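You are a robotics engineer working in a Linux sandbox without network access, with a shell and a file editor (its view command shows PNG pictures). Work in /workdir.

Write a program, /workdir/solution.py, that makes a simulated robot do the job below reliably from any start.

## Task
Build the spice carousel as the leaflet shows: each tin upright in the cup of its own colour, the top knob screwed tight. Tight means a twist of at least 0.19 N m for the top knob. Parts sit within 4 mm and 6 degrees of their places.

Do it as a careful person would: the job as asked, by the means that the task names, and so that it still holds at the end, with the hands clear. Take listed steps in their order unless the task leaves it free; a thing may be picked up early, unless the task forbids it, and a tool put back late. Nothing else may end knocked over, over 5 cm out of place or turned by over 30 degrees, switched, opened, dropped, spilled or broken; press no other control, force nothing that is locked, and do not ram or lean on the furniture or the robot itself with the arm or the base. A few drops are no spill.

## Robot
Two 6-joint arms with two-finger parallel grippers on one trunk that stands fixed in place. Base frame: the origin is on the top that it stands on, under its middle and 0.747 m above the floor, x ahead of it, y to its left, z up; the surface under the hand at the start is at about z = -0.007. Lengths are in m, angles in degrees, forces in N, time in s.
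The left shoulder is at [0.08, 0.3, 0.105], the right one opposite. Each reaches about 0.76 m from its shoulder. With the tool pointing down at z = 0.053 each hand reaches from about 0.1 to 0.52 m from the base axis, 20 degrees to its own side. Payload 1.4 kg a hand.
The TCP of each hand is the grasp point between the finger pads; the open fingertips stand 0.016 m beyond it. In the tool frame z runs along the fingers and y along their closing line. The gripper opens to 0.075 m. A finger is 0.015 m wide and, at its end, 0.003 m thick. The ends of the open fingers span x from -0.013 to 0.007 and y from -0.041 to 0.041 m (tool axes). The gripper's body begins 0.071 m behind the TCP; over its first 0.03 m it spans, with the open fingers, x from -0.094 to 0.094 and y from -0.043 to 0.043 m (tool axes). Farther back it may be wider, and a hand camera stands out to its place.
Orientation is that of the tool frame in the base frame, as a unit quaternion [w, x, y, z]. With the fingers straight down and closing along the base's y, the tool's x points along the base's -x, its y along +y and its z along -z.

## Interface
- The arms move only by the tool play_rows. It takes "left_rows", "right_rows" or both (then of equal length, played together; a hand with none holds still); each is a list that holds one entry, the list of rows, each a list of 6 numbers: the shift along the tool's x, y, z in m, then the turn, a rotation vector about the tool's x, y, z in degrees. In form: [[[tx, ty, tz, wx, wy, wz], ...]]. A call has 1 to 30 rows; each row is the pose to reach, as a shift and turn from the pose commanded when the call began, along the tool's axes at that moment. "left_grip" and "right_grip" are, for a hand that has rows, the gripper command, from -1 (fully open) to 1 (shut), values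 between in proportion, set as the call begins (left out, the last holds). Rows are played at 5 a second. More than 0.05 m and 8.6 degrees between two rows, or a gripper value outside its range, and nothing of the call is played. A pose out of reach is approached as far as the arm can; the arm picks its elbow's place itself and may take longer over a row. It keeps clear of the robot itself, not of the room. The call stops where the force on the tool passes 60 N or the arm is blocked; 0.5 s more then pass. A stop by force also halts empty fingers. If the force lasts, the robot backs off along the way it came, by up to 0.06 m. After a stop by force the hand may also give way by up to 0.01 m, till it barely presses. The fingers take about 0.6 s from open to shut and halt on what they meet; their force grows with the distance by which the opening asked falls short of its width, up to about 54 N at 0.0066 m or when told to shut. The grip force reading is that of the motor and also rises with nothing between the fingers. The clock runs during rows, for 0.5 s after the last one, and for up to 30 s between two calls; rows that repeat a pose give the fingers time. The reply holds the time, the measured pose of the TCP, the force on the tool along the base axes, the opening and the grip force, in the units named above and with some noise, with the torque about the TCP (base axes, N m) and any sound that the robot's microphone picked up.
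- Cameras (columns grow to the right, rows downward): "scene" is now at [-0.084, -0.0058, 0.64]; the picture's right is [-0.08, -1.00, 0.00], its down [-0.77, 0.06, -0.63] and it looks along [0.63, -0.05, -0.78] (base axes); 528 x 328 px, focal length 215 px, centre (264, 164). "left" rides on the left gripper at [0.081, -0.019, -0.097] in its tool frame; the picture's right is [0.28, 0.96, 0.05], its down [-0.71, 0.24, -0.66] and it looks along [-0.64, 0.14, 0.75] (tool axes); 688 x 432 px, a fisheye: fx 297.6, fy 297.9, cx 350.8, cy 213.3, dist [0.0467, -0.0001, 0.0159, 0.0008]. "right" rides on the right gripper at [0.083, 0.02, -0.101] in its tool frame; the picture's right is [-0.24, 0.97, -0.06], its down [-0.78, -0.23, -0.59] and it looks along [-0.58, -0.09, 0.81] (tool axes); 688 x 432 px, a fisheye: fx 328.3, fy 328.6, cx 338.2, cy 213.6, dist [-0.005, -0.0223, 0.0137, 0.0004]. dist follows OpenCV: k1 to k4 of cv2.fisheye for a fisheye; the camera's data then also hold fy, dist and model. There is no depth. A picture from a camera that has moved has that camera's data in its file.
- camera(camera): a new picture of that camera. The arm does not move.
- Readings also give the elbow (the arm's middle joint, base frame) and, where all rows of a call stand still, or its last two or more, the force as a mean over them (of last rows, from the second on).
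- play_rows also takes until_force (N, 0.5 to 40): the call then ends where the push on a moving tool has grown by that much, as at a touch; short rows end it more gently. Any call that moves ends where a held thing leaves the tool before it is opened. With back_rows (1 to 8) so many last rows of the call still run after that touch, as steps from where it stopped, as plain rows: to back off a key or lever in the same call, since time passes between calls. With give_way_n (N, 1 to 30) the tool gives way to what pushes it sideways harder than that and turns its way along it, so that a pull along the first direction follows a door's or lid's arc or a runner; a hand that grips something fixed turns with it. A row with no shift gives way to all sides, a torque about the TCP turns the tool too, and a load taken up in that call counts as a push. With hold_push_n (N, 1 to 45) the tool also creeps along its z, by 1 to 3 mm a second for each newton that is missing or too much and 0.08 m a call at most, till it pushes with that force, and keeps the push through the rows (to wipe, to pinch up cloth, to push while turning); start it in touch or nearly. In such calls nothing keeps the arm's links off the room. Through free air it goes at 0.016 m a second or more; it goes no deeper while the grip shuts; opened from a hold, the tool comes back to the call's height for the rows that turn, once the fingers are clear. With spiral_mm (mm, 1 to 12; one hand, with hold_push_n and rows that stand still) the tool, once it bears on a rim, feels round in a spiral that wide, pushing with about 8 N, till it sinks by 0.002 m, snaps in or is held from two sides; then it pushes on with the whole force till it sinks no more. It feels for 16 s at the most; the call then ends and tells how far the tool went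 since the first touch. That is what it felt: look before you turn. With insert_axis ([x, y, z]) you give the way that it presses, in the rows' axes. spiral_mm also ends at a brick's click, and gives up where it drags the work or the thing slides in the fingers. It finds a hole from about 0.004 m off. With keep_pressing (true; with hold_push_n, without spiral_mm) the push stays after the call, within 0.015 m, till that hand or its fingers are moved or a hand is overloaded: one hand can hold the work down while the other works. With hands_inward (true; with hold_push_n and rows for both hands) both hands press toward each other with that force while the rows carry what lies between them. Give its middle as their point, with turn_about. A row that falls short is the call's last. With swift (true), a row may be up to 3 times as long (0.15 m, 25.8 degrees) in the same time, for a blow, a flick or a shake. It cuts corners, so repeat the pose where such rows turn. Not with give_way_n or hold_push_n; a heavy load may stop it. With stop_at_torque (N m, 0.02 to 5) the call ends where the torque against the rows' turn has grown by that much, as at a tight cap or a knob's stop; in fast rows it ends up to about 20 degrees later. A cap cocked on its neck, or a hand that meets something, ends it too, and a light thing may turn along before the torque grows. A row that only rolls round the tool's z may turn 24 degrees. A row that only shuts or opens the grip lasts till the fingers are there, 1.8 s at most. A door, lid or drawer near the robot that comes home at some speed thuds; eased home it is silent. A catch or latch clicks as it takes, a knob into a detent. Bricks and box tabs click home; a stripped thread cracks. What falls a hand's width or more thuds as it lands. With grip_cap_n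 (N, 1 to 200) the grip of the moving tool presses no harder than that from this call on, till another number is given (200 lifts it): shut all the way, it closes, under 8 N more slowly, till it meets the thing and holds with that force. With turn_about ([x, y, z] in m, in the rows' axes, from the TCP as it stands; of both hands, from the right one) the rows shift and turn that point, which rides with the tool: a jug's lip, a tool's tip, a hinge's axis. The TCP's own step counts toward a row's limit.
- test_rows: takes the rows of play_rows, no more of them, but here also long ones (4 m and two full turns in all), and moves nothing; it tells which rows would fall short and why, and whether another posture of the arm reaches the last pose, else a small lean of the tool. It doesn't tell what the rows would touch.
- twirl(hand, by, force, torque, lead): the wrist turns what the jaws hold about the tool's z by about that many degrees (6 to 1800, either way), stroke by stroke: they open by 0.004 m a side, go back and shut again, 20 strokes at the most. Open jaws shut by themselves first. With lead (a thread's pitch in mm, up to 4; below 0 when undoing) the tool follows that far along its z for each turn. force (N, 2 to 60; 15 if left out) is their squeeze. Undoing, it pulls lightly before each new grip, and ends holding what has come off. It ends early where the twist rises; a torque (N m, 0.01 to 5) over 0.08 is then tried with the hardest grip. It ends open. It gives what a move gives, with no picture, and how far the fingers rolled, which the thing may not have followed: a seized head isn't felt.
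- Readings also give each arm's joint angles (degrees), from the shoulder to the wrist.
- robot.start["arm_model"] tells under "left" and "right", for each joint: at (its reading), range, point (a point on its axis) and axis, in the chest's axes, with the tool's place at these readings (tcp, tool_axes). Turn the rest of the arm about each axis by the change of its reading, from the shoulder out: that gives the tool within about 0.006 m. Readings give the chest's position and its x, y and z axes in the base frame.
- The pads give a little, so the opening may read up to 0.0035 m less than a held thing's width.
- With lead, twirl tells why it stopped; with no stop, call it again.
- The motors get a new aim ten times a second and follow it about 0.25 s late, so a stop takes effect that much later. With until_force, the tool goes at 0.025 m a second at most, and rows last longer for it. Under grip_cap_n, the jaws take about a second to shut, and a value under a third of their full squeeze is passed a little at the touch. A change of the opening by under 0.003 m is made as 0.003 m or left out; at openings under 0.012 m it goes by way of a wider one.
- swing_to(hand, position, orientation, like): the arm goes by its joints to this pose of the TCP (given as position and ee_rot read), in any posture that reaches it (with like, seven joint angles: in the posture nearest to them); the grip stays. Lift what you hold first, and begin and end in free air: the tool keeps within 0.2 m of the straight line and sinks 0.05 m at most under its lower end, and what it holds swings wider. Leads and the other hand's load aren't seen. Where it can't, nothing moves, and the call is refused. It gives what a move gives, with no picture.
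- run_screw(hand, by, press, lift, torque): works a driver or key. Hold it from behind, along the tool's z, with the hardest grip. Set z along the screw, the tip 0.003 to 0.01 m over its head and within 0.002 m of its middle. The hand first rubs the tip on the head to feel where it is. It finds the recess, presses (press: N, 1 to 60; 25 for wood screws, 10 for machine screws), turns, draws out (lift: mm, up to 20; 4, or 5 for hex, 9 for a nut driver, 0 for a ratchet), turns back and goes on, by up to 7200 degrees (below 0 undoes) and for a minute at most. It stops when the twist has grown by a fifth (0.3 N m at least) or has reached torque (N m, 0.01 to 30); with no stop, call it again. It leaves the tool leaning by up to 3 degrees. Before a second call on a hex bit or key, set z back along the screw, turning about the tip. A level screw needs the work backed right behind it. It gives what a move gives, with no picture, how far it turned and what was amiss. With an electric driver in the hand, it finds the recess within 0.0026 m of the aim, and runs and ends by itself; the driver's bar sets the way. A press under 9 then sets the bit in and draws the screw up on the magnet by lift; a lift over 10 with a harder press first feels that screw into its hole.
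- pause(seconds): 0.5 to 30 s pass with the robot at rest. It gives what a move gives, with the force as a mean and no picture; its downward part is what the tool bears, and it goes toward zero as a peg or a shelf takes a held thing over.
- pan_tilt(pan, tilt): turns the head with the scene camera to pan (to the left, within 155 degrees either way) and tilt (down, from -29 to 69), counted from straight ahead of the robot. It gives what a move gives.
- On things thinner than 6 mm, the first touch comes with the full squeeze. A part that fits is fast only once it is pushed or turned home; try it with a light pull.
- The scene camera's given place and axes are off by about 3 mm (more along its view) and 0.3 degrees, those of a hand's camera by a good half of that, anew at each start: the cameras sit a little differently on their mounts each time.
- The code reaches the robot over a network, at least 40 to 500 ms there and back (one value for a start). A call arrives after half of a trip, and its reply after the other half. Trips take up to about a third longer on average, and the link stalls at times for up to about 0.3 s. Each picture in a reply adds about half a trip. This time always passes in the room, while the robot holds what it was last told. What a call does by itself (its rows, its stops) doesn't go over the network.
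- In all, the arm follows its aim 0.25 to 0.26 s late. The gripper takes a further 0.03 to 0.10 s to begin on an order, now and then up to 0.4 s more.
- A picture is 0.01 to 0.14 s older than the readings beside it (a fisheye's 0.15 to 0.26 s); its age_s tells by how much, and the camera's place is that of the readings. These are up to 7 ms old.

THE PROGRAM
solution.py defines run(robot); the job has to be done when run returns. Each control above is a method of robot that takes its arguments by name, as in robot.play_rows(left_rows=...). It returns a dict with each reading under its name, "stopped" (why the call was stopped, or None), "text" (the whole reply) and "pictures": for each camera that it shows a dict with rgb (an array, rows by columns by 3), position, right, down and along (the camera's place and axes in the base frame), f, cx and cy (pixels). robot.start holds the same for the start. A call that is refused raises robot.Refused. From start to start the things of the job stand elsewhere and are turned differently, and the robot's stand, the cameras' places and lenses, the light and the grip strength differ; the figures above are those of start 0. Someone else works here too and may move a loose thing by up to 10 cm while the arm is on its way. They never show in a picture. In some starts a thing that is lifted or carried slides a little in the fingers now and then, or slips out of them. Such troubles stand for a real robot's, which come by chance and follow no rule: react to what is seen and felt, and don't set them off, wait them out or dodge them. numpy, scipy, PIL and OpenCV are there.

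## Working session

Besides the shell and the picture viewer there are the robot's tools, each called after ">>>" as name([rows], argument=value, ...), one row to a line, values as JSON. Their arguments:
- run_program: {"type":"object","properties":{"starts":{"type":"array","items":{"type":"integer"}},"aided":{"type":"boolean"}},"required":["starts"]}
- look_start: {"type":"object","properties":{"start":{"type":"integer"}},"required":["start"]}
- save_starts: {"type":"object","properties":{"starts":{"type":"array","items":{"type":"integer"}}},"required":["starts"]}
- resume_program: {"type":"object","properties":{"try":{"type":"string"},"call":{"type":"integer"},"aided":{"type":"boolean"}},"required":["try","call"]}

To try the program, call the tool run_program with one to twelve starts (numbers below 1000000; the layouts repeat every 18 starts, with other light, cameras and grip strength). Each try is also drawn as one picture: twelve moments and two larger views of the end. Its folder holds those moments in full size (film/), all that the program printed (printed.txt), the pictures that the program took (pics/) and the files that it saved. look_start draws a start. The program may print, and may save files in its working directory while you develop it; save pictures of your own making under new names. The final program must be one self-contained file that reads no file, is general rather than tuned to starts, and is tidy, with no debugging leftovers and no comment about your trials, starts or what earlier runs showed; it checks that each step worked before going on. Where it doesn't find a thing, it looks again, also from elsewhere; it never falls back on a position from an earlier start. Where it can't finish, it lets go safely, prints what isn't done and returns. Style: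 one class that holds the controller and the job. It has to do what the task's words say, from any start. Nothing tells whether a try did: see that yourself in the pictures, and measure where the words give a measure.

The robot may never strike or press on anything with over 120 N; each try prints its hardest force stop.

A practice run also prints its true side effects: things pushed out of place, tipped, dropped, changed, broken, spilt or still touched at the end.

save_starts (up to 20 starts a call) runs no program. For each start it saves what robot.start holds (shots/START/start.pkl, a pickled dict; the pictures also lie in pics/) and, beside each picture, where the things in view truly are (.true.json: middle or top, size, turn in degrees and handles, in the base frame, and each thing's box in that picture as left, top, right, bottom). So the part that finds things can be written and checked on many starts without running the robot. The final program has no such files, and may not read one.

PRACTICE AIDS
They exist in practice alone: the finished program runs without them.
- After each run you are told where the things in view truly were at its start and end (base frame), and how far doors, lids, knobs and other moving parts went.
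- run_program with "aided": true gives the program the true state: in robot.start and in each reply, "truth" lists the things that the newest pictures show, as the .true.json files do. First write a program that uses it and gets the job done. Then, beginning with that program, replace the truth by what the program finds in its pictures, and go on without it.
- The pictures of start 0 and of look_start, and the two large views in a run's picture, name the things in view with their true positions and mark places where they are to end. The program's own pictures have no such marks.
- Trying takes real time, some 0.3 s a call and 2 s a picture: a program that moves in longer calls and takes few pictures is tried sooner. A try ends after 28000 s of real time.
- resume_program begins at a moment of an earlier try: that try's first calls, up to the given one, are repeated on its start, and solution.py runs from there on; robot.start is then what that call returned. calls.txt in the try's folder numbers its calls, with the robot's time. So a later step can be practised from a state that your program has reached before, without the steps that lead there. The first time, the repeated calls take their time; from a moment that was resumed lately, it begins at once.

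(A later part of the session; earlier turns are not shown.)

View /workdir/pics/a.png

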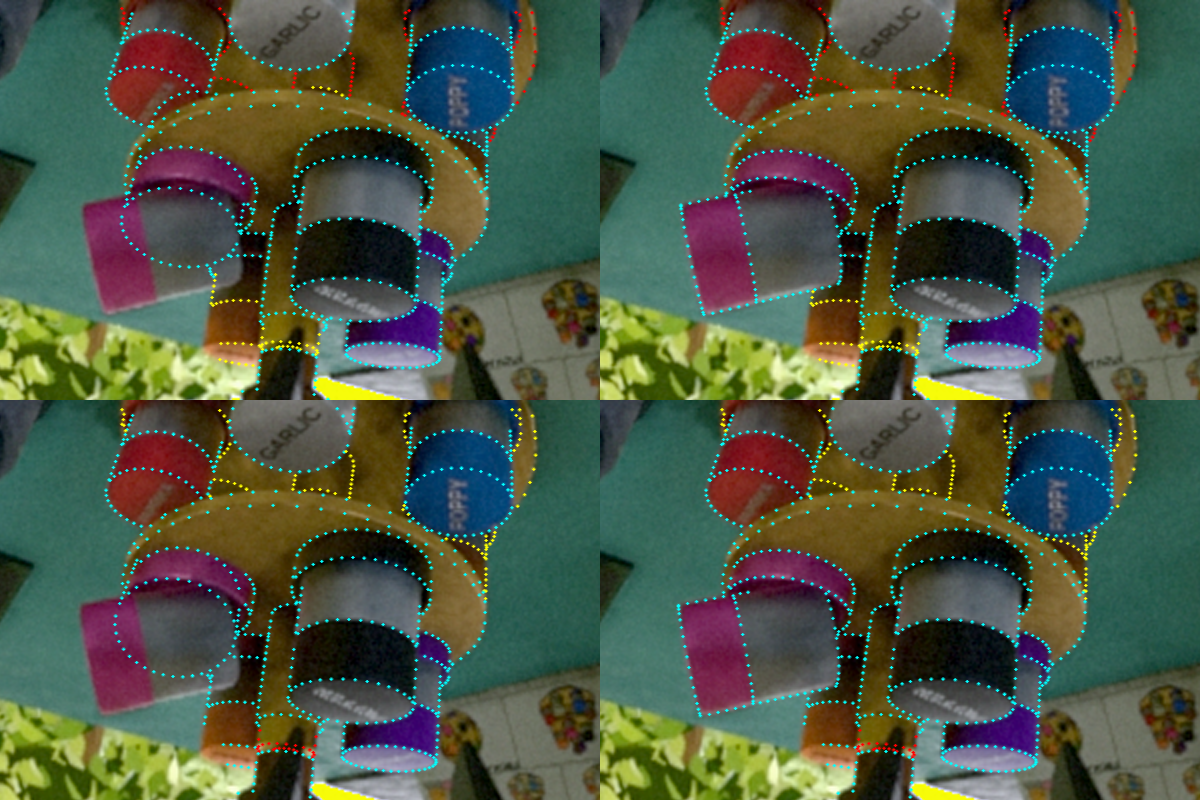

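```bash
cd /workdir && ls && wc -l src/*.py solution.py && cmp solution.py /tmp/solution_062.py && echo same && cat src/h_job.py
```

```text
__pycache__
dev
lay.py
mk.sh
o.sh
o2.sh
o3.sh
pics
runs
shots
solution.py
src
start0
sum.sh
   225 src/a_head.py
   180 src/a_shapes.py
    58 src/b_init.py
   147 src/c_motion.py
   259 src/d_track.py
   240 src/e_find.py
   199 src/f_plan.py
   472 src/g_hand.py
   248 src/h_job.py
    98 src/x_debug.py
  2028 solution.py
  4154 total
same

    # ------------------------------------------------------------ the job

    def all_found(self):
        return len(self.known()) == len(self.parts)

    def inspect(self, arm, point, distance, side):
        """Looks at a point with a hand's camera from this side (degrees). Gives the picture, or None."""
        aim = self.viewpoint(arm, point, distance, side)
        if aim is None:
            return None
        self.travel(arm, aim)
        view = self.look(arm)
        if arm.aligned:
            self.find(view)
        return view

    def look_round(self, point, distance):
        """Gives pictures of a point from one side after another, with the nearer hand first."""
        for arm in sorted(self.arms, key=lambda arm: norm(point - arm.shoulder[:3, 3])):
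            for side in (-60, 60):
                view = self.inspect(arm, point, distance, side)
                if view:
                    yield view

    def confirm(self, part):
        """Looks from other directions at a part that was found, and drops it if they don't show it there."""
        views = []
        for view in self.look_round(self.place_of(part), 0.26):
            views.append(view)
            if part.sure or part.pose is None:
                return
        views = [view for view in views if part.name in view.match]
        if views and self.ambiguous(part):
            part.sure = self.settle_stance(part, views)
        else:
            part.sure = all(self.seen(view, part) for view in views)
        if not part.sure:
            part.refuted.append(self.place_of(part))
            part.pose = None

    def survey(self):
        """Finds all parts with the head's camera, matches the hands' cameras to it, and searches with those."""
        self.searches += 1
        for arm in self.arms:
            self.park(arm)
        for pan in (3, 38, -35):
            self.read(self.robot.pan_tilt(pan=pan, tilt=58))
            self.glance()
        self.read(self.robot.pan_tilt(pan=6, tilt=56))
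        if len(self.known()) < 4:
            raise RuntimeError("the parts can't be found")
        for arm in self.arms[::-1]:
            if not arm.aligned:
                foot = arm.shoulder[:3, 3] * [1, 1, 0]
                way = np.mean([self.place_of(part) for part in self.known()], 0) - foot
                for bearing, side in ((0, 0), (-20, 25), (25, -25)):
                    self.inspect(arm, foot + turn(2, bearing * DEG)[:3, :3] @ way * 0.36 / norm(way), 0.33, side)
        behind_carousel = [1.25 * self.place_of(self.base)] if self.load_of(self.base) else []
        for part in self.parts.values():
            for point in part.missed[:-3:-1] + behind_carousel:
                views = self.look_round(point, 0.3)
                while part.pose is None and next(views, None):
                    pass
        points = grid((0.05, 0.22, 0.45), np.arange(-0.54, 0.7, 0.2), [0])
        hidden = grid(*self.MAP, [0])[self.votes.ravel() == 0]
        for point in sorted(points, key=lambda point: -(norm(hidden - point, axis=1) < 0.1).sum()):
            if not self.all_found():
                self.inspect(self.left if point[1] > 0 else self.right, point, 0.3, 200 * (self.whim() - self.whim()))
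        for arm in self.arms:
            self.park(arm)
        if self.glance():
            self.name_tins(self.picture(self.head))

    def due(self):
        return next((self.parts[name] for name in ORDER if not self.parts[name].done), None)

    def arms_for(self, part):
        if part.name != "knob":
            return self.arms
        return [max(self.arms, key=lambda arm: np.ptp(self.strokes(arm, 38 * DEG)) + 0.01 * arm.side)]

    def in_the_way(self):
        """A part that stands so near the post that the large turntable would touch it or shut it in."""
        carousel = self.carousel()
        for part in self.known():
            if part.holder is None and part.name in ORDER[2:] and self.due().name == "large turntable":
                gap = norm(self.place_of(part)[:2] - carousel[:2]) - carousel[2] - SHAPES[part.kind].radius * self.size
                if gap < 0.009 or gap < 0.04 and not self.plan_pick(
                        part, self.arms, GRIPS["tin"][3], solids=np.vstack([self.obstacles(part), carousel])):
                    return part
        return None

    def neighbours(self, part):
        """The loose parts that stand close to a part, the nearest first."""
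        gaps = {other.name: norm(self.place_of(other)[:2] - self.grip_point(part)[:2]) - SHAPES[other.kind].radius
                for other in self.known() if other.holder is None and other is not part and other is not self.base}
        return [self.parts[name] for name in sorted(gaps, key=gaps.get) if gaps[name] < 0.065]

    def fetch(self, part):
        """Picks a part up, if it can with a grip that also suits its seat; else what hems it in."""
        part.by_ends = False
        plan = self.due() is part and self.upright(part) and self.plan_pick(
            part, self.arms_for(part), GRIPS[part.kind][3], onward=True)
        if plan and part.name in STACK and norm(plan[0].post_seen_at - self.place_of(self.base)) > 0.008:
            for side in (-50, 50):
                self.inspect(plan[0], self.place_of(self.base, 0.11), 0.25, side)
            plan[0].post_seen_at = self.place_of(self.base)
            return
        if self.on_post(part):
            plan = plan or self.plan_pick(part, self.arms, (50, 54, 56))
        elif not self.upright(part):
            plan = self.plan_pick(part, self.arms, (48, -42, 52, -48, 42, -36))
        plan = plan or self.plan_pick(part, self.arms, self.PITCHES)
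        if not plan and self.lying(part):
            part.by_ends = True
            plan = self.plan_pick(part, self.arms, self.PITCHES)
        if plan:
            return self.pick(plan[0], part, plan[1])
        for other in self.neighbours(part):
            other.by_ends = self.lying(other)
            plan = self.plan_pick(other, self.arms, self.PITCHES)
            if plan:
                return self.pick(plan[0], other, plan[1])
        self.unreached += 1
        if part.holder is None and self.unreached % (7 if self.upright(part) else 2) == 0:
            plan = self.plan_push(part)
            if plan:
                self.push_clear(*plan)
            self.forget(part)
        raise RuntimeError("no hand can reach the %s" % part.name)

    def review(self, part):
        """Looks from all sides at a part that was let go on the carousel, and takes it anew unless it sits right."""
        self.doubt(part, spread(part.kind == "tin", 2, 0.8 if part.name == "knob" else 2, 2))
        sightings = misses = 0
        for arm in sorted(self.arms, key=lambda arm: arm.parked):
            for distance, side in ((0.22, -40), (0.22, 40), (0.28, -50), (0.28, 50)):
                view = sightings < 2 and self.inspect(arm, self.place_of(part), distance, side)
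                if not view:
                    continue
                if part.kind == "tin" and not self.seen(view, part) and self.find_tipped(view, part):
                    return
                misses += part in view.missing
                sightings += self.spot_seated(view, part)
        # Once the knob is tight, each part has been seen in its seat, and one that is only hidden is still there.
        there = sightings > 0 or self.tight and misses < 2
        part.done = there and self.sits_right(part) and (self.tight or part.name != "knob")
        if not there or self.height_over_seat(part) < -6 * MM:
            self.forget(part)
        elif not part.done:
            self.fetch(part)

    def deliver(self, arm, part):
        """Brings the held part to its seat, or sets it down if it is not due or the grip does not serve."""
        self.check_hold(arm)
        if self.on_post(part):
            return self.bring_home(arm, part)
        if part.by_ends:
            return self.set_down(arm, part)
        grip = aim_of(inv(part.pose))
        part.tries += 1
        serves = part.tries < 4 and abs(grip[4] / DEG - np.array(GRIPS[part.kind][3])).min() < 12
        if serves and self.due() is part and arm in self.arms_for(part) and not self.in_the_way():
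            aim, ease = self.seat_aim(arm, part, grip)
            if ease > 0.6 * self.enough:
                return self.insert(arm, part, aim)
        self.set_down(arm, part)

    def step(self):
        """Does the next thing that is needed."""
        due = self.due()
        held = [(arm, part) for arm in self.arms for part in self.load_of(arm)]
        seats_known = all(self.parts[name].pose is not None for name in ("base", *CUPS))
        aligned = self.left.aligned and self.right.aligned
        doubtful = [part for part in self.known() if not part.sure and part.holder is None]
        if held and seats_known:
            self.deliver(*held[0])
        elif due.holder and not held:
            self.review(due)
        elif aligned and doubtful:
            self.confirm(max(doubtful, key=lambda part: self.place_of(part)[1]))
        elif aligned and self.all_found():
            self.fetch(self.in_the_way() or due)
        else:
            self.survey()
            if not self.all_found():
                if due.pose is None and due.tries:
                    self.attach(due, self.seat_of(due).holder, shift(self.seat_of(due).point), np.zeros(6))
                raise RuntimeError("not all parts can be found")

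    def withdraw(self):
        """Sets down what is held and takes the hands out of the way."""
        for arm in self.arms:
            self.check_hold(arm)
            for part in self.load_of(arm):
                if self.on_post(part):
                    self.leave_in_seat(part)
                    self.let_go(arm, part)
                else:
                    self.set_down(arm, part)
            self.park(arm)

    def attempt(self, action):
        try:
            action()
        except (RuntimeError, ValueError, self.robot.Refused) as trouble:
            self.setbacks += 1
            print("Trying again:", trouble)

    def rise(self):
        for arm in self.arms:
            self.take_over(arm)
            self.slide(arm, self.polar_aim(arm, 0, 0.4, 0.3, 0, 48), 1)

    def assemble(self):
        """Puts in all parts that are due, as far as it can, and takes the hands away."""
        for part in (self.parts[name] for name in ORDER):
            self.setbacks = self.searches = 0
            for _ in range(60):
                if self.due() is part and self.searches < 8:
                    self.attempt(self.step)
        for _ in range(6):
            self.attempt(self.withdraw)

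    def audit(self):
        """Takes a last look at the upper tins, among which the hands have worked. One that is missed is due again."""
        view = self.picture(self.head)
        self.measure(view, self.known())
        for tin in self.load_of(self.parts["small turntable"]):
            self.spot_seat(view, tin)
            tin.done = view.match.get(tin.name, 0) > 1.25 * self.MATCH

    def build(self):
        self.rise()
        self.assemble()
        if not self.due():
            self.attempt(self.audit)
            self.assemble()
        left = [name for name in ORDER if not self.parts[name].done]
        if left:
            print("Not done:", ", ".join(left))
        else:
            print("The carousel is built. The knob was tightened with %.2f N m." % max(self.twists))


def run(robot):
    CarouselBuilder(robot).build()
```

```bash
cd /workdir && cat src/e_find.py
```

```text
    # ------------------------------------------------------------ finding the parts

    @staticmethod
    def off_table(view):
        """1 where a picture lacks the table's green, or is darker than a shadow on it."""
        red, yellow, light = np.moveaxis(tint(cv2.GaussianBlur(view.rgb, (0, 0), 0.8), view.ground.mean()), -1, 0)
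        ground = tint(view.ground, GROUND)
        return np.float32((red > np.maximum(0.52, -2 * light - 0.1) * ground[0]) | (abs(yellow - ground[1]) > 0.085))

    def unexplained(self, view):
        """1 where a picture shows neither the robot nor a known part."""
        mask = view.frame.copy()
        dome = np.vstack([ring(12), ring(12)[:, [0, 2, 1]], ring(12)[:, [2, 0, 1]]])
        bodies = [ball[:3] + dome * ball[3] for ball in view.balls]
        bodies += [np.vstack([ring(20) * radius + [x, y, z] for z in (foot, top)])
                   for x, y, radius, foot, top in self.obstacles()]
        for points in bodies:
            if moved(inv(view.pose), points)[:, 2].min() > 0.02:
                cv2.fillConvexPoly(mask, cv2.convexHull(pixels(view, points).round().astype(np.int32)), 0)
        return mask

    def map_table(self, view):
        """Notes where the table is, and where the leaflet or the table's far edge begins."""
        xs, ys = self.MAP
        at = pixels(view, grid(xs, ys, [0])).reshape(len(xs), len(ys), 2)
        self.votes += sample(self.unexplained(view) * (1 - 2 * self.off_table(view)), at)
        beyond = ndimage.median_filter(self.votes - 0.1 * (xs[:, None] > 0.6), 5) < 0
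        self.table = ~ndimage.maximum_filter(ndimage.minimum_filter(beyond, (25, 19), mode="nearest"), (25, 19))
        ahead = self.table[xs > 0.35]
        self.front = np.where(ahead[0] & ~ahead[-1], np.maximum(xs[xs > 0.35][ahead.argmin(0)], 0.5), 9)

    def on_table(self, points, margin=0):
        cells = [np.interp(points[:, k], axis, np.arange(len(axis))).round().astype(int)
                 for k, axis in enumerate(self.MAP)]
        return ndimage.minimum_filter(self.table, 2 * margin + 1)[cells[0], cells[1]]

    def sightings(self, view, kind, free, size):
        """The poses on the table in which this kind of part fits a picture's edges best."""
        shape, eye = ROUND_SHAPES[kind], view.pose[:3, 3]
        may_have_fallen = self.setbacks and kind in TALL
        inside = colour_patch(shape, eye, True)[::2] * size * [1, 1, 0.4 if may_have_fallen else 1]
        step = 0.003 if shape.radius < 0.05 else 0.004
        places = grid(*[np.arange(axis[0], axis[-1], step) for axis in self.MAP], [0])
        places = places[self.on_table(places) & (norm(abs(places) - SHOULDER, axis=1) < 0.7)]
        unlike = free * (self.off_table(view) - 0.5)
        places = places[sample(unlike, pixels(view, places[:, None] + inside)).sum(1) > 0.9]
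        grain = cv2.GaussianBlur(view.grain, (0, 0), 0.5 if view.camera is self.head else 1.5)
        facing = shift(places) @ turn(2, np.arctan2(*(eye - places)[:, 1::-1].T))
        for rank, stance in enumerate(stances(kind, size) if may_have_fallen else [np.eye(4)]):
            poses, seen_from = facing @ stance, (inv(stance) @ [0.4, 0, 0.5, 1])[:3]
            points, tangents = outline(shape, seen_from)
            every = len(points) // 60 + 1 | 1
            at, normals = pixels_and_normals(view, moved(poses, points[::every] * size),
                                             tangents[::every] @ poses[:, :3, :3].transpose(0, 2, 1))
            shown = sample(free, at)
            match = (agreement(grain, at, normals) * shown).mean(1) / (0.7 * shown.mean(1) + 0.3) - 0.04 * (rank > 0)
            for _ in range(4 if rank else 16):
                if match.max(initial=0) > 0.25:
                    best = match.argmax()
                    at = pixels(view, moved(poses[best], colour_patch(shape, seen_from, not rank) * size))
                    middle = places[best] + [0, 0, 0.7 * inside[0, 2]]
                    yield SimpleNamespace(
                        kind=kind, pose=poses[best], size=size, match=match[best],
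                        colour=np.median(sample(view.rgb, at)[sample(free, at) >= np.median(sample(free, at))], 0),
                        spot=eye + (middle - eye) * eye[2] / (eye[2] - middle[2]))
                    match[norm(places - places[best], axis=1) < 0.025] = 0

    @staticmethod
    def worth_of(view, sighting, part):
        """How likely a sighting is this part: by outline and colour, and near but not at where it was missed."""
        away = np.array([norm(sighting.pose[:2, 3] - place[:2]) for place in part.missed])
        refuted = sum(norm(sighting.pose[:2, 3] - place[:2]) < 0.025 for place in part.refuted)
        return (sighting.match - (part.kind != sighting.kind) - 0.12 * refuted
                - 0.012 * colour_misfit(view, sighting.colour, part.name) ** 2 * (part.name not in CUPS)
                - (0.2 * away.min() + 0.05 * (away < 0.015).sum() if part.missed else 0))

    def find(self, view):
        """Looks in a picture for the parts whose place is not known, the large ones first."""
        small = ["tin", "ball race", "spacer", "knob", "collar"]
        for kinds in (["base"], ["large turntable"], ["small turntable"], small):
            wanted = [part for part in self.parts.values() if part.pose is None and part.kind in kinds]
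            if not wanted:
                continue
            free = self.unexplained(view)
            sizes = (0.94, 0.98, 1.02, 1.06) if self.cov[self.SIZE, self.SIZE] > 0.03 ** 2 else [self.size]
            things = []
            for sighting in sorted((sighting for kind in kinds if any(part.kind == kind for part in wanted)
                                    for size in sizes for sighting in self.sightings(view, kind, free, size)),
                                   key=lambda sighting: -sighting.match):
                sighting.worth = [self.worth_of(view, sighting, part) for part in wanted]
                same = [thing for thing in things if norm(thing[0].spot - sighting.spot) < 0.03]
                same[0].append(sighting) if same else things.append([sighting])
            worth = np.array([np.max([sighting.worth for sighting in thing], 0) for thing in things])
            worth = np.maximum(worth.reshape(-1, len(wanted)) - self.FOUND, 0)
            for row, column in zip(*linear_sum_assignment(-worth)):
                if worth[row, column] > 0:
                    part, best = wanted[column], max(things[row], key=lambda sighting: sighting.worth[column])
                    self.state[self.SIZE] = best.size
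                    self.attach(part, None, best.pose, spread(3, 0, 0, 20 * (part.name in CUPS)))
                    part.sure, part.found_from = False, view.pose[:3, 3]
            wanted = [part for part in wanted if part.pose is not None]
            self.measure(view, wanted)
            for part in wanted:
                if not self.seen(view, part) or part.name in CUPS and not self.name_cups(view, part):
                    part.pose = None

    def find_tipped(self, view, tin):
        """Looks for a tin that has tipped over at its cup. Unless its flank shows plainly, nothing changes."""
        shape, seat = SHAPES["tin"], self.seat_of(tin)
        middle = shift([0, 0, shape.height * self.size / 2])
        places = seat.point + grid(*[np.arange(-0.045, 0.046, 0.003)] * 2, [0.03])
        for other in [seat.holder] + self.load_of(seat.holder):
            places = places[(norm((places - self.place_of(other))[:, :2], axis=1) > 0.035) | (other is tin)]
        grain, tries = cv2.GaussianBlur(view.grain, (0, 0), 1.5), []
        for tilt, heading in grid(range(60, 91, 10), range(0, 360, 10)) * DEG:
            poses = shift(places) @ turn(2, heading) @ turn(1, tilt) @ inv(middle)
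            eye = (inv(poses.mean(0)) @ view.pose)[:3, 3]
            points, tangents = outline(shape, eye)
            match = agreement(grain, *pixels_and_normals(view, moved(poses, points * self.size),
                                                         tangents @ poses[0, :3, :3].T)).mean(1)
            tries.append((match.max() * (abs(eye[2]) < 0.85 * norm(eye)), poses[match.argmax()]))
        before = tin.pose, self.cov.copy()
        for _, pose in sorted(tries, key=lambda each: -each[0])[:6]:
            self.attach(tin, seat.holder, pose, np.zeros(6))
            self.doubt(tin, spread(4, 4, 6, 0), middle)
            fit = self.fit(view, tin, None)
            if fit and fit.match > 0.7 and fit.share > 0.6 and not self.update([fit]) and tin.pose[2, 2] < 0.6:
                self.attach(tin, None, self.frame_of(tin), spread(3, 3, 2, 2))
                tin.sure, tin.found_from = False, view.pose[:3, 3]
                return True
        tin.pose, self.cov = before
        return False

    def ambiguous(self, part):
        """Whether a part may have fallen, and one picture can't tell which way round it lies."""
        return part.name == "knob" and self.setbacks > 0

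    def settle_stance(self, part, views):
        """Gives a part the stance that fits all these pictures best. Tells whether they show it so."""
        shape = SHAPES[part.kind]
        places = self.place_of(part, shape.height / 2) * [1, 1, 0] + grid(*[range(-14, 15)] * 2, [0]) * MM
        poses = shift(places) @ stances(part.kind, self.size)[:, None]
        match = np.zeros((len(views),) + poses.shape[:2])
        for view, rows in zip(views, match):
            for row, tried in zip(rows, poses):
                points, tangents = outline(shape, (inv(tried.mean(0)) @ view.pose)[:3, 3])
                row[:] = agreement(view.grain, *pixels_and_normals(view, moved(tried, points * self.size),
                                                                   tangents @ tried[0, :3, :3].T)).mean(1)
        best = match.max(2).sum(0).argmax()
        self.attach(part, None, poses[best, match[:, best].sum(0).argmax()], spread(3, 0, 0, 0))
        return np.sort(match[:, best].max(1))[-2:].min() > 1.2 * self.MATCH

    def name_cups(self, view, turntable):
        """A turntable's outline repeats with each cup: settles its turn by the colours. Tells if that is sure."""
        places = cup_places(turntable.name)
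        turns = turn(2, np.arange(len(places)) * 2 * np.pi / len(places))
        misfit = np.zeros(len(places))
        for k, (name, place) in enumerate(places.items()):
            tin = self.parts[name]
            height = SHAPES["tin"].height / MM if tin.holder is turntable else CUP_HEIGHT
            points = moved(self.scaled(turntable), (place + ring(12) * 15 + [0, 0, height + 1]) * MM)
            points = points[self.in_sight(view, points, None)]
            if len(points) > 5:
                colour = np.median(sample(view.rgb, pixels(view, points)), 0)
                misfit += np.roll([min(colour_misfit(view, colour, other), 9) for other in places], -k)
        best, second = np.argsort(misfit)[:2]
        sure = misfit[second] - misfit[best] > 4
        if sure and best:
            self.attach(turntable, turntable.holder, self.frame_of(turntable) @ inv(turns[best]), spread(2, 0, 0, 2))
        return sure

    def name_tins(self, view):
        """Settles by the colours of their lids which of the loose tins is which."""
        tins, colours = [], []
        for tin in self.known():
            if tin.kind == "tin" and tin.holder is None and self.upright(tin):
                lid = moved(self.scaled(tin), colour_patch(SHAPES["tin"], None, True))
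                if self.in_sight(view, lid, tin).mean() > 0.7:
                    tins.append(tin)
                    colours.append(np.median(sample(view.rgb, pixels(view, lid)), 0))
        if tins:
            _, order = linear_sum_assignment([colour_misfit(view, colours, tin.name) for tin in tins])
            for tin, (pose, index) in zip(tins, [(tins[k].pose, tins[k].index) for k in order]):
                tin.pose, tin.index = pose, index

    def load_of(self, holder):
        """The known parts that a hand or a part carries."""
        return [part for direct in self.known() if direct.holder is holder for part in [direct] + self.load_of(direct)]

    def refit(self, view, part, deviations, about=np.eye(4)):
        """Searches for a part and its load in a wider range. If they are not there, nothing changes."""
        cov = self.cov.copy()
        self.doubt(part, deviations, about)
        found = self.measure(view, [part] + self.load_of(part), together=True)
        if not found:
            self.cov = cov
        return found

    def glance(self):
        """Takes a scene picture, and follows what has been moved. Tells whether all is as it was."""
        view = self.picture(self.head)
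        before = {part.name: self.place_of(part) for part in self.known() if part.holder is None}
        carousel = [self.base] + self.load_of(self.base)
        self.measure(view, self.known())
        missing = view.missing
        for part in missing:
            if part.holder is None and not self.load_of(part):
                if not self.refit(view, part, spread(4, 0, 0, 5 * (part.name in CUPS))) and self.vacated(view, part):
                    self.forget(part)
        if len(carousel) > 1 and sum(part.done for part in missing) > sum(self.seen(view, part) for part in carousel):
            self.refit(view, self.base, spread(50, 0, 0, 0))
        if len(self.known()) < len(self.parts):
            self.map_table(view)
            self.find(view)
        return all(self.parts[name].pose is not None and norm(self.place_of(self.parts[name]) - place) < 0.008
                   for name, place in before.items())

    def vacated(self, view, part):
        """Whether a picture shows bare table where some of a part should be."""
        shape = ROUND_SHAPES[part.kind]
        face = moved(self.scaled(part), ring(16) * 0.7 * shape.radius + [0, 0, shape.core[0, 4]])
        face = face[self.in_sight(view, face, part)]
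        return sample(self.off_table(view), pixels(view, face)).sum() < len(face) - 3

    def look(self, arm):
        """Takes a picture with a hand's camera and measures all that it shows."""
        view = self.picture(arm)
        for part in self.known():
            if part.done and part.name in CUPS:
                self.doubt(part, spread(0.1, 0, 0.2, 0.7))
        if arm.aligned:
            self.measure(view, self.known())
        elif sum(self.edges_of(view, part)[2] > 0.6 for part in self.known()) > 3:
            arm.aligned = self.measure(view, self.known(), together=True)
        for part in self.known():
            if not part.sure and self.seen(view, part) and not self.ambiguous(part):
                first, now = part.found_from - self.place_of(part), view.pose[:3, 3] - self.place_of(part)
                part.sure = norm(now) < 0.5 and first @ now < np.cos(20 * DEG) * norm(first) * norm(now)
        return view
```

```bash
cd /workdir && cat dev/t347.py; cat dev/off.py; cat mk.sh; cat src/x_debug.py; cat sum.sh
```

```text
from off import *
import json
D='/workdir/runs/063_start347/pics/'
class Fake:
    Refused=KeyError
    start=pickle.load(open('/workdir/shots/347/start.pkl','rb'))
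    def camera(s,camera):
        p={k:np.array(v) if isinstance(v,list) else v for k,v in json.load(open(D+s.n+'.json')).items()}
        p['rgb']=cv2.imread(D+s.n+'.png')[:,:,::-1]; return {'pictures':{camera:p}}
def make(seed=0):
    R=Fake(); b=CarouselBuilder(R); b.random=np.random.default_rng(seed); b.state[:2]=0.985,0.006; b.cov[0,0]=.004**2; b.cov[1,1]=.001**2
    b.attach(b.base,None,shift([.1777,.093,0]),spread(.5,0,0,0)); b.base.sure=True
    for n in ORDER:
        p=b.parts[n]; s=b.seat_of(p); yaw={'large turntable':167+30,'small turntable':-122+45}.get(n,0)
        b.attach(p,s.holder,shift(s.point)@turn(2,yaw*DEG),spread(.5,.3,.3,.5)); p.done=p.sure=True
    b.twists=[.45]; return R,b
def look(R,b,n):
    R.n=n; c=n.split('_')[1]
    if c=='scene': v=b.picture(b.head); b.measure(v,b.known()); return v
    return b.look(getattr(b,c))
if __name__=='__main__':
  ims=[]
  for seed in range(3):
    R,b=make(seed); g=b.parts['ginger']
    for n in '576_scene 572_left 572_left 599_left 786_right 786_right 791_right 795_right 798_scene'.split():
        v=look(R,b,n); seed or print(n,{k[:5]:round(float(m),2) for k,m in v.match.items()})
    g.done=False; b.doubt(g,spread(1,2,2,2))
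    for n in '803_left','807_left':
        v=look(R,b,n); m=v.match.get('ginger'); import copy
        c=copy.deepcopy(b); w=copy.copy(v); w.camera=c.left; t=c.find_tipped(w,c.parts['ginger'])
        r=b.spot_seated(v,g); print(n,'match',m,'missing',g in v.missing,'tipped',t,c.place_of(c.parts['ginger'],.027),'seated',r,v.match.get('ginger'),b.sits_right(g))
        if not seed: ims+= [draw(b,v)[0:400,300:900],draw(c,w)[0:400,300:900]]
  sheet(ims,2)
import sys,pickle,cv2,glob,time,numpy as np
sys.path.insert(0,'/workdir/dev')
from show import sheet,gam
np.set_printoptions(suppress=True,linewidth=200,precision=3)
SRC=''.join(open(f).read() for f in sorted(glob.glob('/workdir/src/[a-w]_*.py')))
import os;open('/tmp/sol%d'%os.getpid(),'w').write(SRC);os.rename('/tmp/sol%d'%os.getpid(),'/tmp/sol.py');sys.path.insert(0,'/tmp');sys.dont_write_bytecode=True
import sol as S
from sol import *
class Replay:
    Refused=KeyError
    def __init__(s,run):
        s.d='/workdir/runs/'+run; s.log=pickle.load(open(s.d+'/log.pkl','rb')); s.i=0
        s.cams=[i for i,l in enumerate(s.log) if l[0]=='camera']; s.files=sorted(glob.glob(s.d+'/pics/*.png'),key=lambda f:int(f.split('/')[-1].split('_')[0]))[-len(s.cams):]; s.start=s.get(0) if os.path.exists(s.d+'/pics/000_left.png') else None
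    def get(s,i):
        r=dict(s.log[i][2]); r['pictures']={k:{**v,'rgb':cv2.imread(s.files[s.cams.index(i)] if i else f'{s.d}/pics/000_{k}.png')[:,:,::-1]} for k,v in r['pictures'].items()}; return r
    def camera(s,camera): return s.get(s.i)
    def view(s,b,i):
        s.i=i; j=i
        while 'left_position' not in s.log[j][2]: j-=1
        b.read(s.log[j][2]); c=s.log[i][1]['camera']
        return b.picture({'scene':b.head,'left':b.left,'right':b.right}[c])
    def truth(s,upto=10**9):
        T={}
        for l in s.log[::-1]+s.log[:upto+1]:
            for t in l[2].get('truth') or []: T[short(t['name'])]=t
        T.pop('leaflet',0); return T
def short(n): return {'carousel base':'base','spacer column':'spacer','brass collar':'collar','top knob':'knob'}.get(n,n.replace(' tin',''))
def draw(b,v,k=2,balls=False,g=.7):
    im=cv2.resize(gam(v.rgb,g),None,fx=k,fy=k,interpolation=cv2.INTER_CUBIC)
    for p in b.known():
        P=b.edges_of(v,p)[0]; m=v.match.get(p.name)
        for u in pixels(v,P): cv2.circle(im,tuple((((u+.5)*k-.5)*16).astype(int).tolist()),16,(255,255,0) if m is None else (0,255,255) if m>b.MATCH else (255,0,0),-1,cv2.LINE_AA,4)
    if balls:
        for B in v.balls:
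            d=norm(B[:3]-v.pose[:3,3])
            if d>B[3]*1.5: cv2.circle(im,tuple((pixels(v,B[:3])*k).clip(-9999,9999).astype(int).tolist()),int(k*B[3]/d*v.picture['f']),(255,0,255))
    return im
def load(run,n=None):
    d='/workdir/runs/'+run.replace('_','_start'); f=d+'/st%04d.pkl'%n if n is not None else sorted(glob.glob(d+'/st*.pkl'))[-1]
    b=CarouselBuilder.__new__(CarouselBuilder); b.__dict__.update(pickle.load(open(f,'rb'))); [p.__dict__.setdefault('missed',[]) for p in b.parts.values()]; [c.__dict__.setdefault('white',np.full(3,1e3)) for c in (b.head,*b.arms)]; return b
#!/bin/sh
# mk.sh [until-part] [resume-pickle] : debug build
cd /workdir; cat src/[a-x]_*.py > solution.py; printf "UNTIL='%s'\nRESUME='%s'\nSAVE=1\nVERB=${VERB:-0}\nTROUBLES=${TR:-99}\n" "$1" "$2" >> solution.py; python -m py_compile solution.py

import pickle,sys,time,traceback,os
np.set_printoptions(suppress=True,linewidth=250,precision=3)
def short(n): return {'carousel base':'base','spacer column':'spacer','brass collar':'collar','top knob':'knob'}.get(n,n.replace(' tin',''))
class Rec:
    def __init__(s,r): s.r=r; s.start=r.start; s.Refused=r.Refused; s.log=[('start',{},s.strip(r.start))]; s.T={}; s.t=0
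    def strip(s,r): return {**r,'pictures':{k:{a:b for a,b in v.items() if a!='rgb'} for k,v in r.get('pictures',{}).items()}}
    def __getattr__(s,n):
        def f(**k):
            r=getattr(s.r,n)(**k); s.log.append((n,k,s.strip(r))); s.t=r.get('time',s.t)
            if r.get('truth') is not None: s.T={short(t['name']):t for t in r['truth']}
            if r.get('heard'): print('!! HEARD',r['heard'])
            if r.get('stopped'): print('!! STOP',r['stopped'])
            return r
        return f
def mm(v,d=1): return '('+' '.join('%.*f'%(d,x*1000) for x in np.ravel(v))+')'
def fa(a): return mm(a[:3],0)+mm(a[3:]/DEG/1000,0)
def say(s,*a): print('%4d %4.0f'%(len(s.robot.log)-1,s.robot.t),*a,flush=True)
def terr(s,p):
    t=s.robot.T.get(p.name)
    if t is None or p.pose is None: return ''
    e=s.place_of(p,SHAPES[p.kind].height/2)-[0,0,s.state[1]]-t['centre']
    return 'E'+mm(e)+'t%s'%t['tilt']
def trel(s,p):
    T=s.robot.T; h=s.seat_of(p).holder
    if p.name not in T or h.name not in T: return ''
    c=np.array(T[h.name]['centre'])
    if p.kind=='tin': c=c+turn(2,(T[h.name]['yaw']+(30 if h.name[0]=='l' else 45))*DEG)[:3,:3]@cup_places(h.name)[p.name]*MM*s.size
    return 'TRUE'+mm((T[p.name]['centre']-c)[:2])+'t%s'%T[p.name]['tilt']
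def hook(name,pre=None,post=None):
    if not hasattr(CarouselBuilder,name): return
    f=getattr(CarouselBuilder,name)
    def g(s,*a,**k):
        try: pre and pre(s,*a,**k)
        except Exception as e: print('hook',name,repr(e))
        r=f(s,*a,**k)
        try: post and post(s,r,*a,**k)
        except Exception as e: print('hook',name,repr(e))
        return r
    setattr(CarouselBuilder,name,g)
def save(s):
    s.setbacks=max(s.setbacks,G.pop('sb',0))
    if SAVE: pickle.dump({k:v for k,v in s.__dict__.items() if k not in('robot','reply')},open('st%04d.pkl'%(len(s.robot.log)-1),'wb'))
    say(s,'STEP',s.due().name,'size %.3f'%s.size,'cpu %.0f'%time.process_time())
    if s.due().name==UNTIL or UNTIL=='survey' and len(s.robot.log)>10: raise KeyboardInterrupt
def inhand(s,p): return fa(aim_of(inv(p.pose@turn(2,aim_of(inv(p.pose))[3]))))
def m_(s,r,v,parts,together=False):
    if together: say(s,'  together',v.camera.name,parts[0].name,r,'%.2f'%v.match.get(parts[0].name,-1))
    elif any(m<=s.MATCH for m in v.match.values()) and VERB: say(s,'  low',v.camera.name,{k:round(float(m),2) for k,m in v.match.items() if m<=s.MATCH},'of',len(v.match))
def pic(s,v,c): G['v']=v
G={}
hook('step',save); hook('measure',None,m_); hook('picture',None,pic)
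hook('pick',lambda s,a,p,aim:say(s,' pick',a.name,p.name,fa(aim)),lambda s,r,a,p,aim:say(s,'  held w',mm(a.opening-s.width_of(p)),'lag',mm(s.lag(a))))
hook('insert',lambda s,a,p,aim:say(s,' insert',a.name,p.name,fa(aim)))
hook('set_down',lambda s,a,p,*x:say(s,' set_down',a.name,p.name))
hook('inspect',lambda s,a,p,*d:say(s,' inspect',a.name,mm(p,0)),lambda s,r,a,p,*d:say(s,'  base',terr(s,s.base),'size %.3f'%s.size))
hook('find',None,lambda s,r,v:say(s,'  find',v.camera.name,'unknown',[n for n,p in s.parts.items() if p.pose is None]) if G.get('u')!=len(s.known()) and not G.update(u=len(s.known())) else 0)
hook('confirm',lambda s,p:say(s,' confirm',p.name,terr(s,p)),lambda s,r,p:say(s,'  sure',p.sure))
hook('name_tins',lambda s,v:G.update(ix={n:p.index for n,p in s.parts.items()}),lambda s,r,v:[say(s,'  RENAMED',n,terr(s,p)) for n,p in s.parts.items() if p.index!=G['ix'][n]])
hook('review',lambda s,p:say(s,' review',p.name))
hook('spot',None,lambda s,r,a,p,*d:(r and (p.done or p is s.base)) or say(s,'  spot',p.name[:6],'%.2f'%G['v'].match.get(p.name,-1),'#%d'%sum(l[0]=='camera' for l in s.robot.log),terr(s,p),inhand(s,p) if p.holder is a.camera else 'off'+mm(s.place_of(p)-s.seat_of(p).point)+'%.1f'%(norm(s.frame_of(p)[:2,2])/DEG) if p.holder else ''))
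hook('creep',lambda s,*a:G.update(n=len(s.robot.log)),lambda s,r,a,*x:[say(s,'  creep',len(s.robot.log)-G['n'],'lag',mm(s.lag(a)),trel(s,p)) for p in s.load_of(a)])
def h_(s,r,p):
    if p.holder.name in('left','right') and G.get('h')!=len(s.robot.log):
        G['h']=len(s.robot.log); T=s.robot.T
        say(s,'   h',mm(r),'depth',mm(s.seat_of(p).depth-r),'lag',mm(s.lag(p.holder)),'F',s.reply[p.holder.name+'_ft_force'],*[mm(T[k]['centre'],0)+'t%d'%T[k]['tilt'] for k in(p.name,'base') if k in T],*['%s:t%d'%(k,T[k]['tilt']) for k in TINS if k in T and T[k]['tilt']>2 and k!=p.name])
hook('height_over_seat',None,h_)
hook('wiggle',lambda s,a,p,*x:say(s,'   wiggle',mm(x),a.push))
hook('on_thread',None,lambda s,r,a,p:say(s,'  on_thread',r,mm(s.place_of(p)-s.seat_of(p).point-[0,0,s.seat_of(p).depth]),'%.1f'%(norm(s.frame_of(p)[:2,2])/DEG),trel(s,p)))
hook('find_tipped',None,lambda s,r,v,p:say(s,'  tipped',v.camera.name,r,terr(s,p),'%.0f'%(np.arccos(s.frame_of(p)[2,2])/DEG)))
hook('audit',None,lambda s,r:say(s,' audit',[n for n in ORDER if not s.parts[n].done]))
hook('detour',lambda s,a,*x:say(s,'  detour',a.name,fa(a.aim)))
hook('lean_back',None,lambda s,r,a,p:say(s,'  lean',fa(a.aim),mm(r)))
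hook('lay_down',lambda s,a,p,g:say(s,' lay_down',a.name,p.name,np.array(g)/DEG))
hook('forget',lambda s,p:say(s,' forget',p.name,mm(s.place_of(p),0)))
hook('twist',None,lambda s,r,a,x:print(r,end=' '))
hook('glance',None,lambda s,r:r or say(s,'  glance: moved; unknown',[n for n,p in s.parts.items() if p.pose is None]))
def run(robot):
  R=Rec(robot); o=sys.stdout; sys.stdout=open('out.txt','w'); t=time.time()
  try:
    if RESUME:
        s=CarouselBuilder.__new__(CarouselBuilder); s.__dict__.update(pickle.load(open(RESUME,'rb'))); s.robot=R; s.reply=R.start; G['sb']=s.setbacks
        for a in s.arms: a.__dict__.setdefault('barred',[]); a.__dict__.setdefault('push',0); s.__dict__.setdefault('twists',[0]); s.__dict__.setdefault('unreached',0); s.__dict__.setdefault('threaded',False)
        CarouselBuilder.rise=lambda s:None; [p.__dict__.setdefault('missed',[]) for p in s.parts.values()]
    else: s=CarouselBuilder(R)
    s.build()
  except KeyboardInterrupt: pass
  except BaseException: traceback.print_exc(file=sys.stdout)
  finally:
    print('END real %.0f sim %.0f cpu %.0f'%(time.time()-t,R.t,time.process_time())); pickle.dump(R.log,open('log.pkl','wb')); sys.stdout.close(); sys.stdout=o
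def stop_on_trouble(*a,**k):
    __builtins__['print'](*a,**k) if isinstance(__builtins__,dict) else __builtins__.print(*a,**k)
    if a and a[0]=='Trying again:':
        G['tr']=G.get('tr',0)+(1 if 'not all parts' not in str(a[1]) and 'on the post' not in str(a[1]) else 6)
        if G['tr']>=TROUBLES: raise KeyboardInterrupt
print=stop_on_trouble
hook('start_thread',lambda s,a,p,k:say(s,'  pull',round(k/DEG)),lambda s,r,a,p,k:say(s,'  caught',r))
hook('push_clear',lambda s,a,x,y:say(s,' PUSH',a.name,fa(x),fa(y)))
date; for d in /workdir/runs/$1_*; do f=$d/out.txt; [ -f $f ] || f=$d/printed.txt; echo "== ${d##*start} $(grep '  caught' $f | awk '{printf $4" "}') $(grep -E "Trying|built|Not done|HEARD|Trace|Error|PUSH" $f | grep -v 'left the tool' | sed 's/Trying again: //; s/The carousel is built. The knob was tightened with/BUILT/' | cut -c1-70 | sort | uniq -c | sort -rn | head -8 | sed 's/^ *//' | tr '\n' ';')"; done
```

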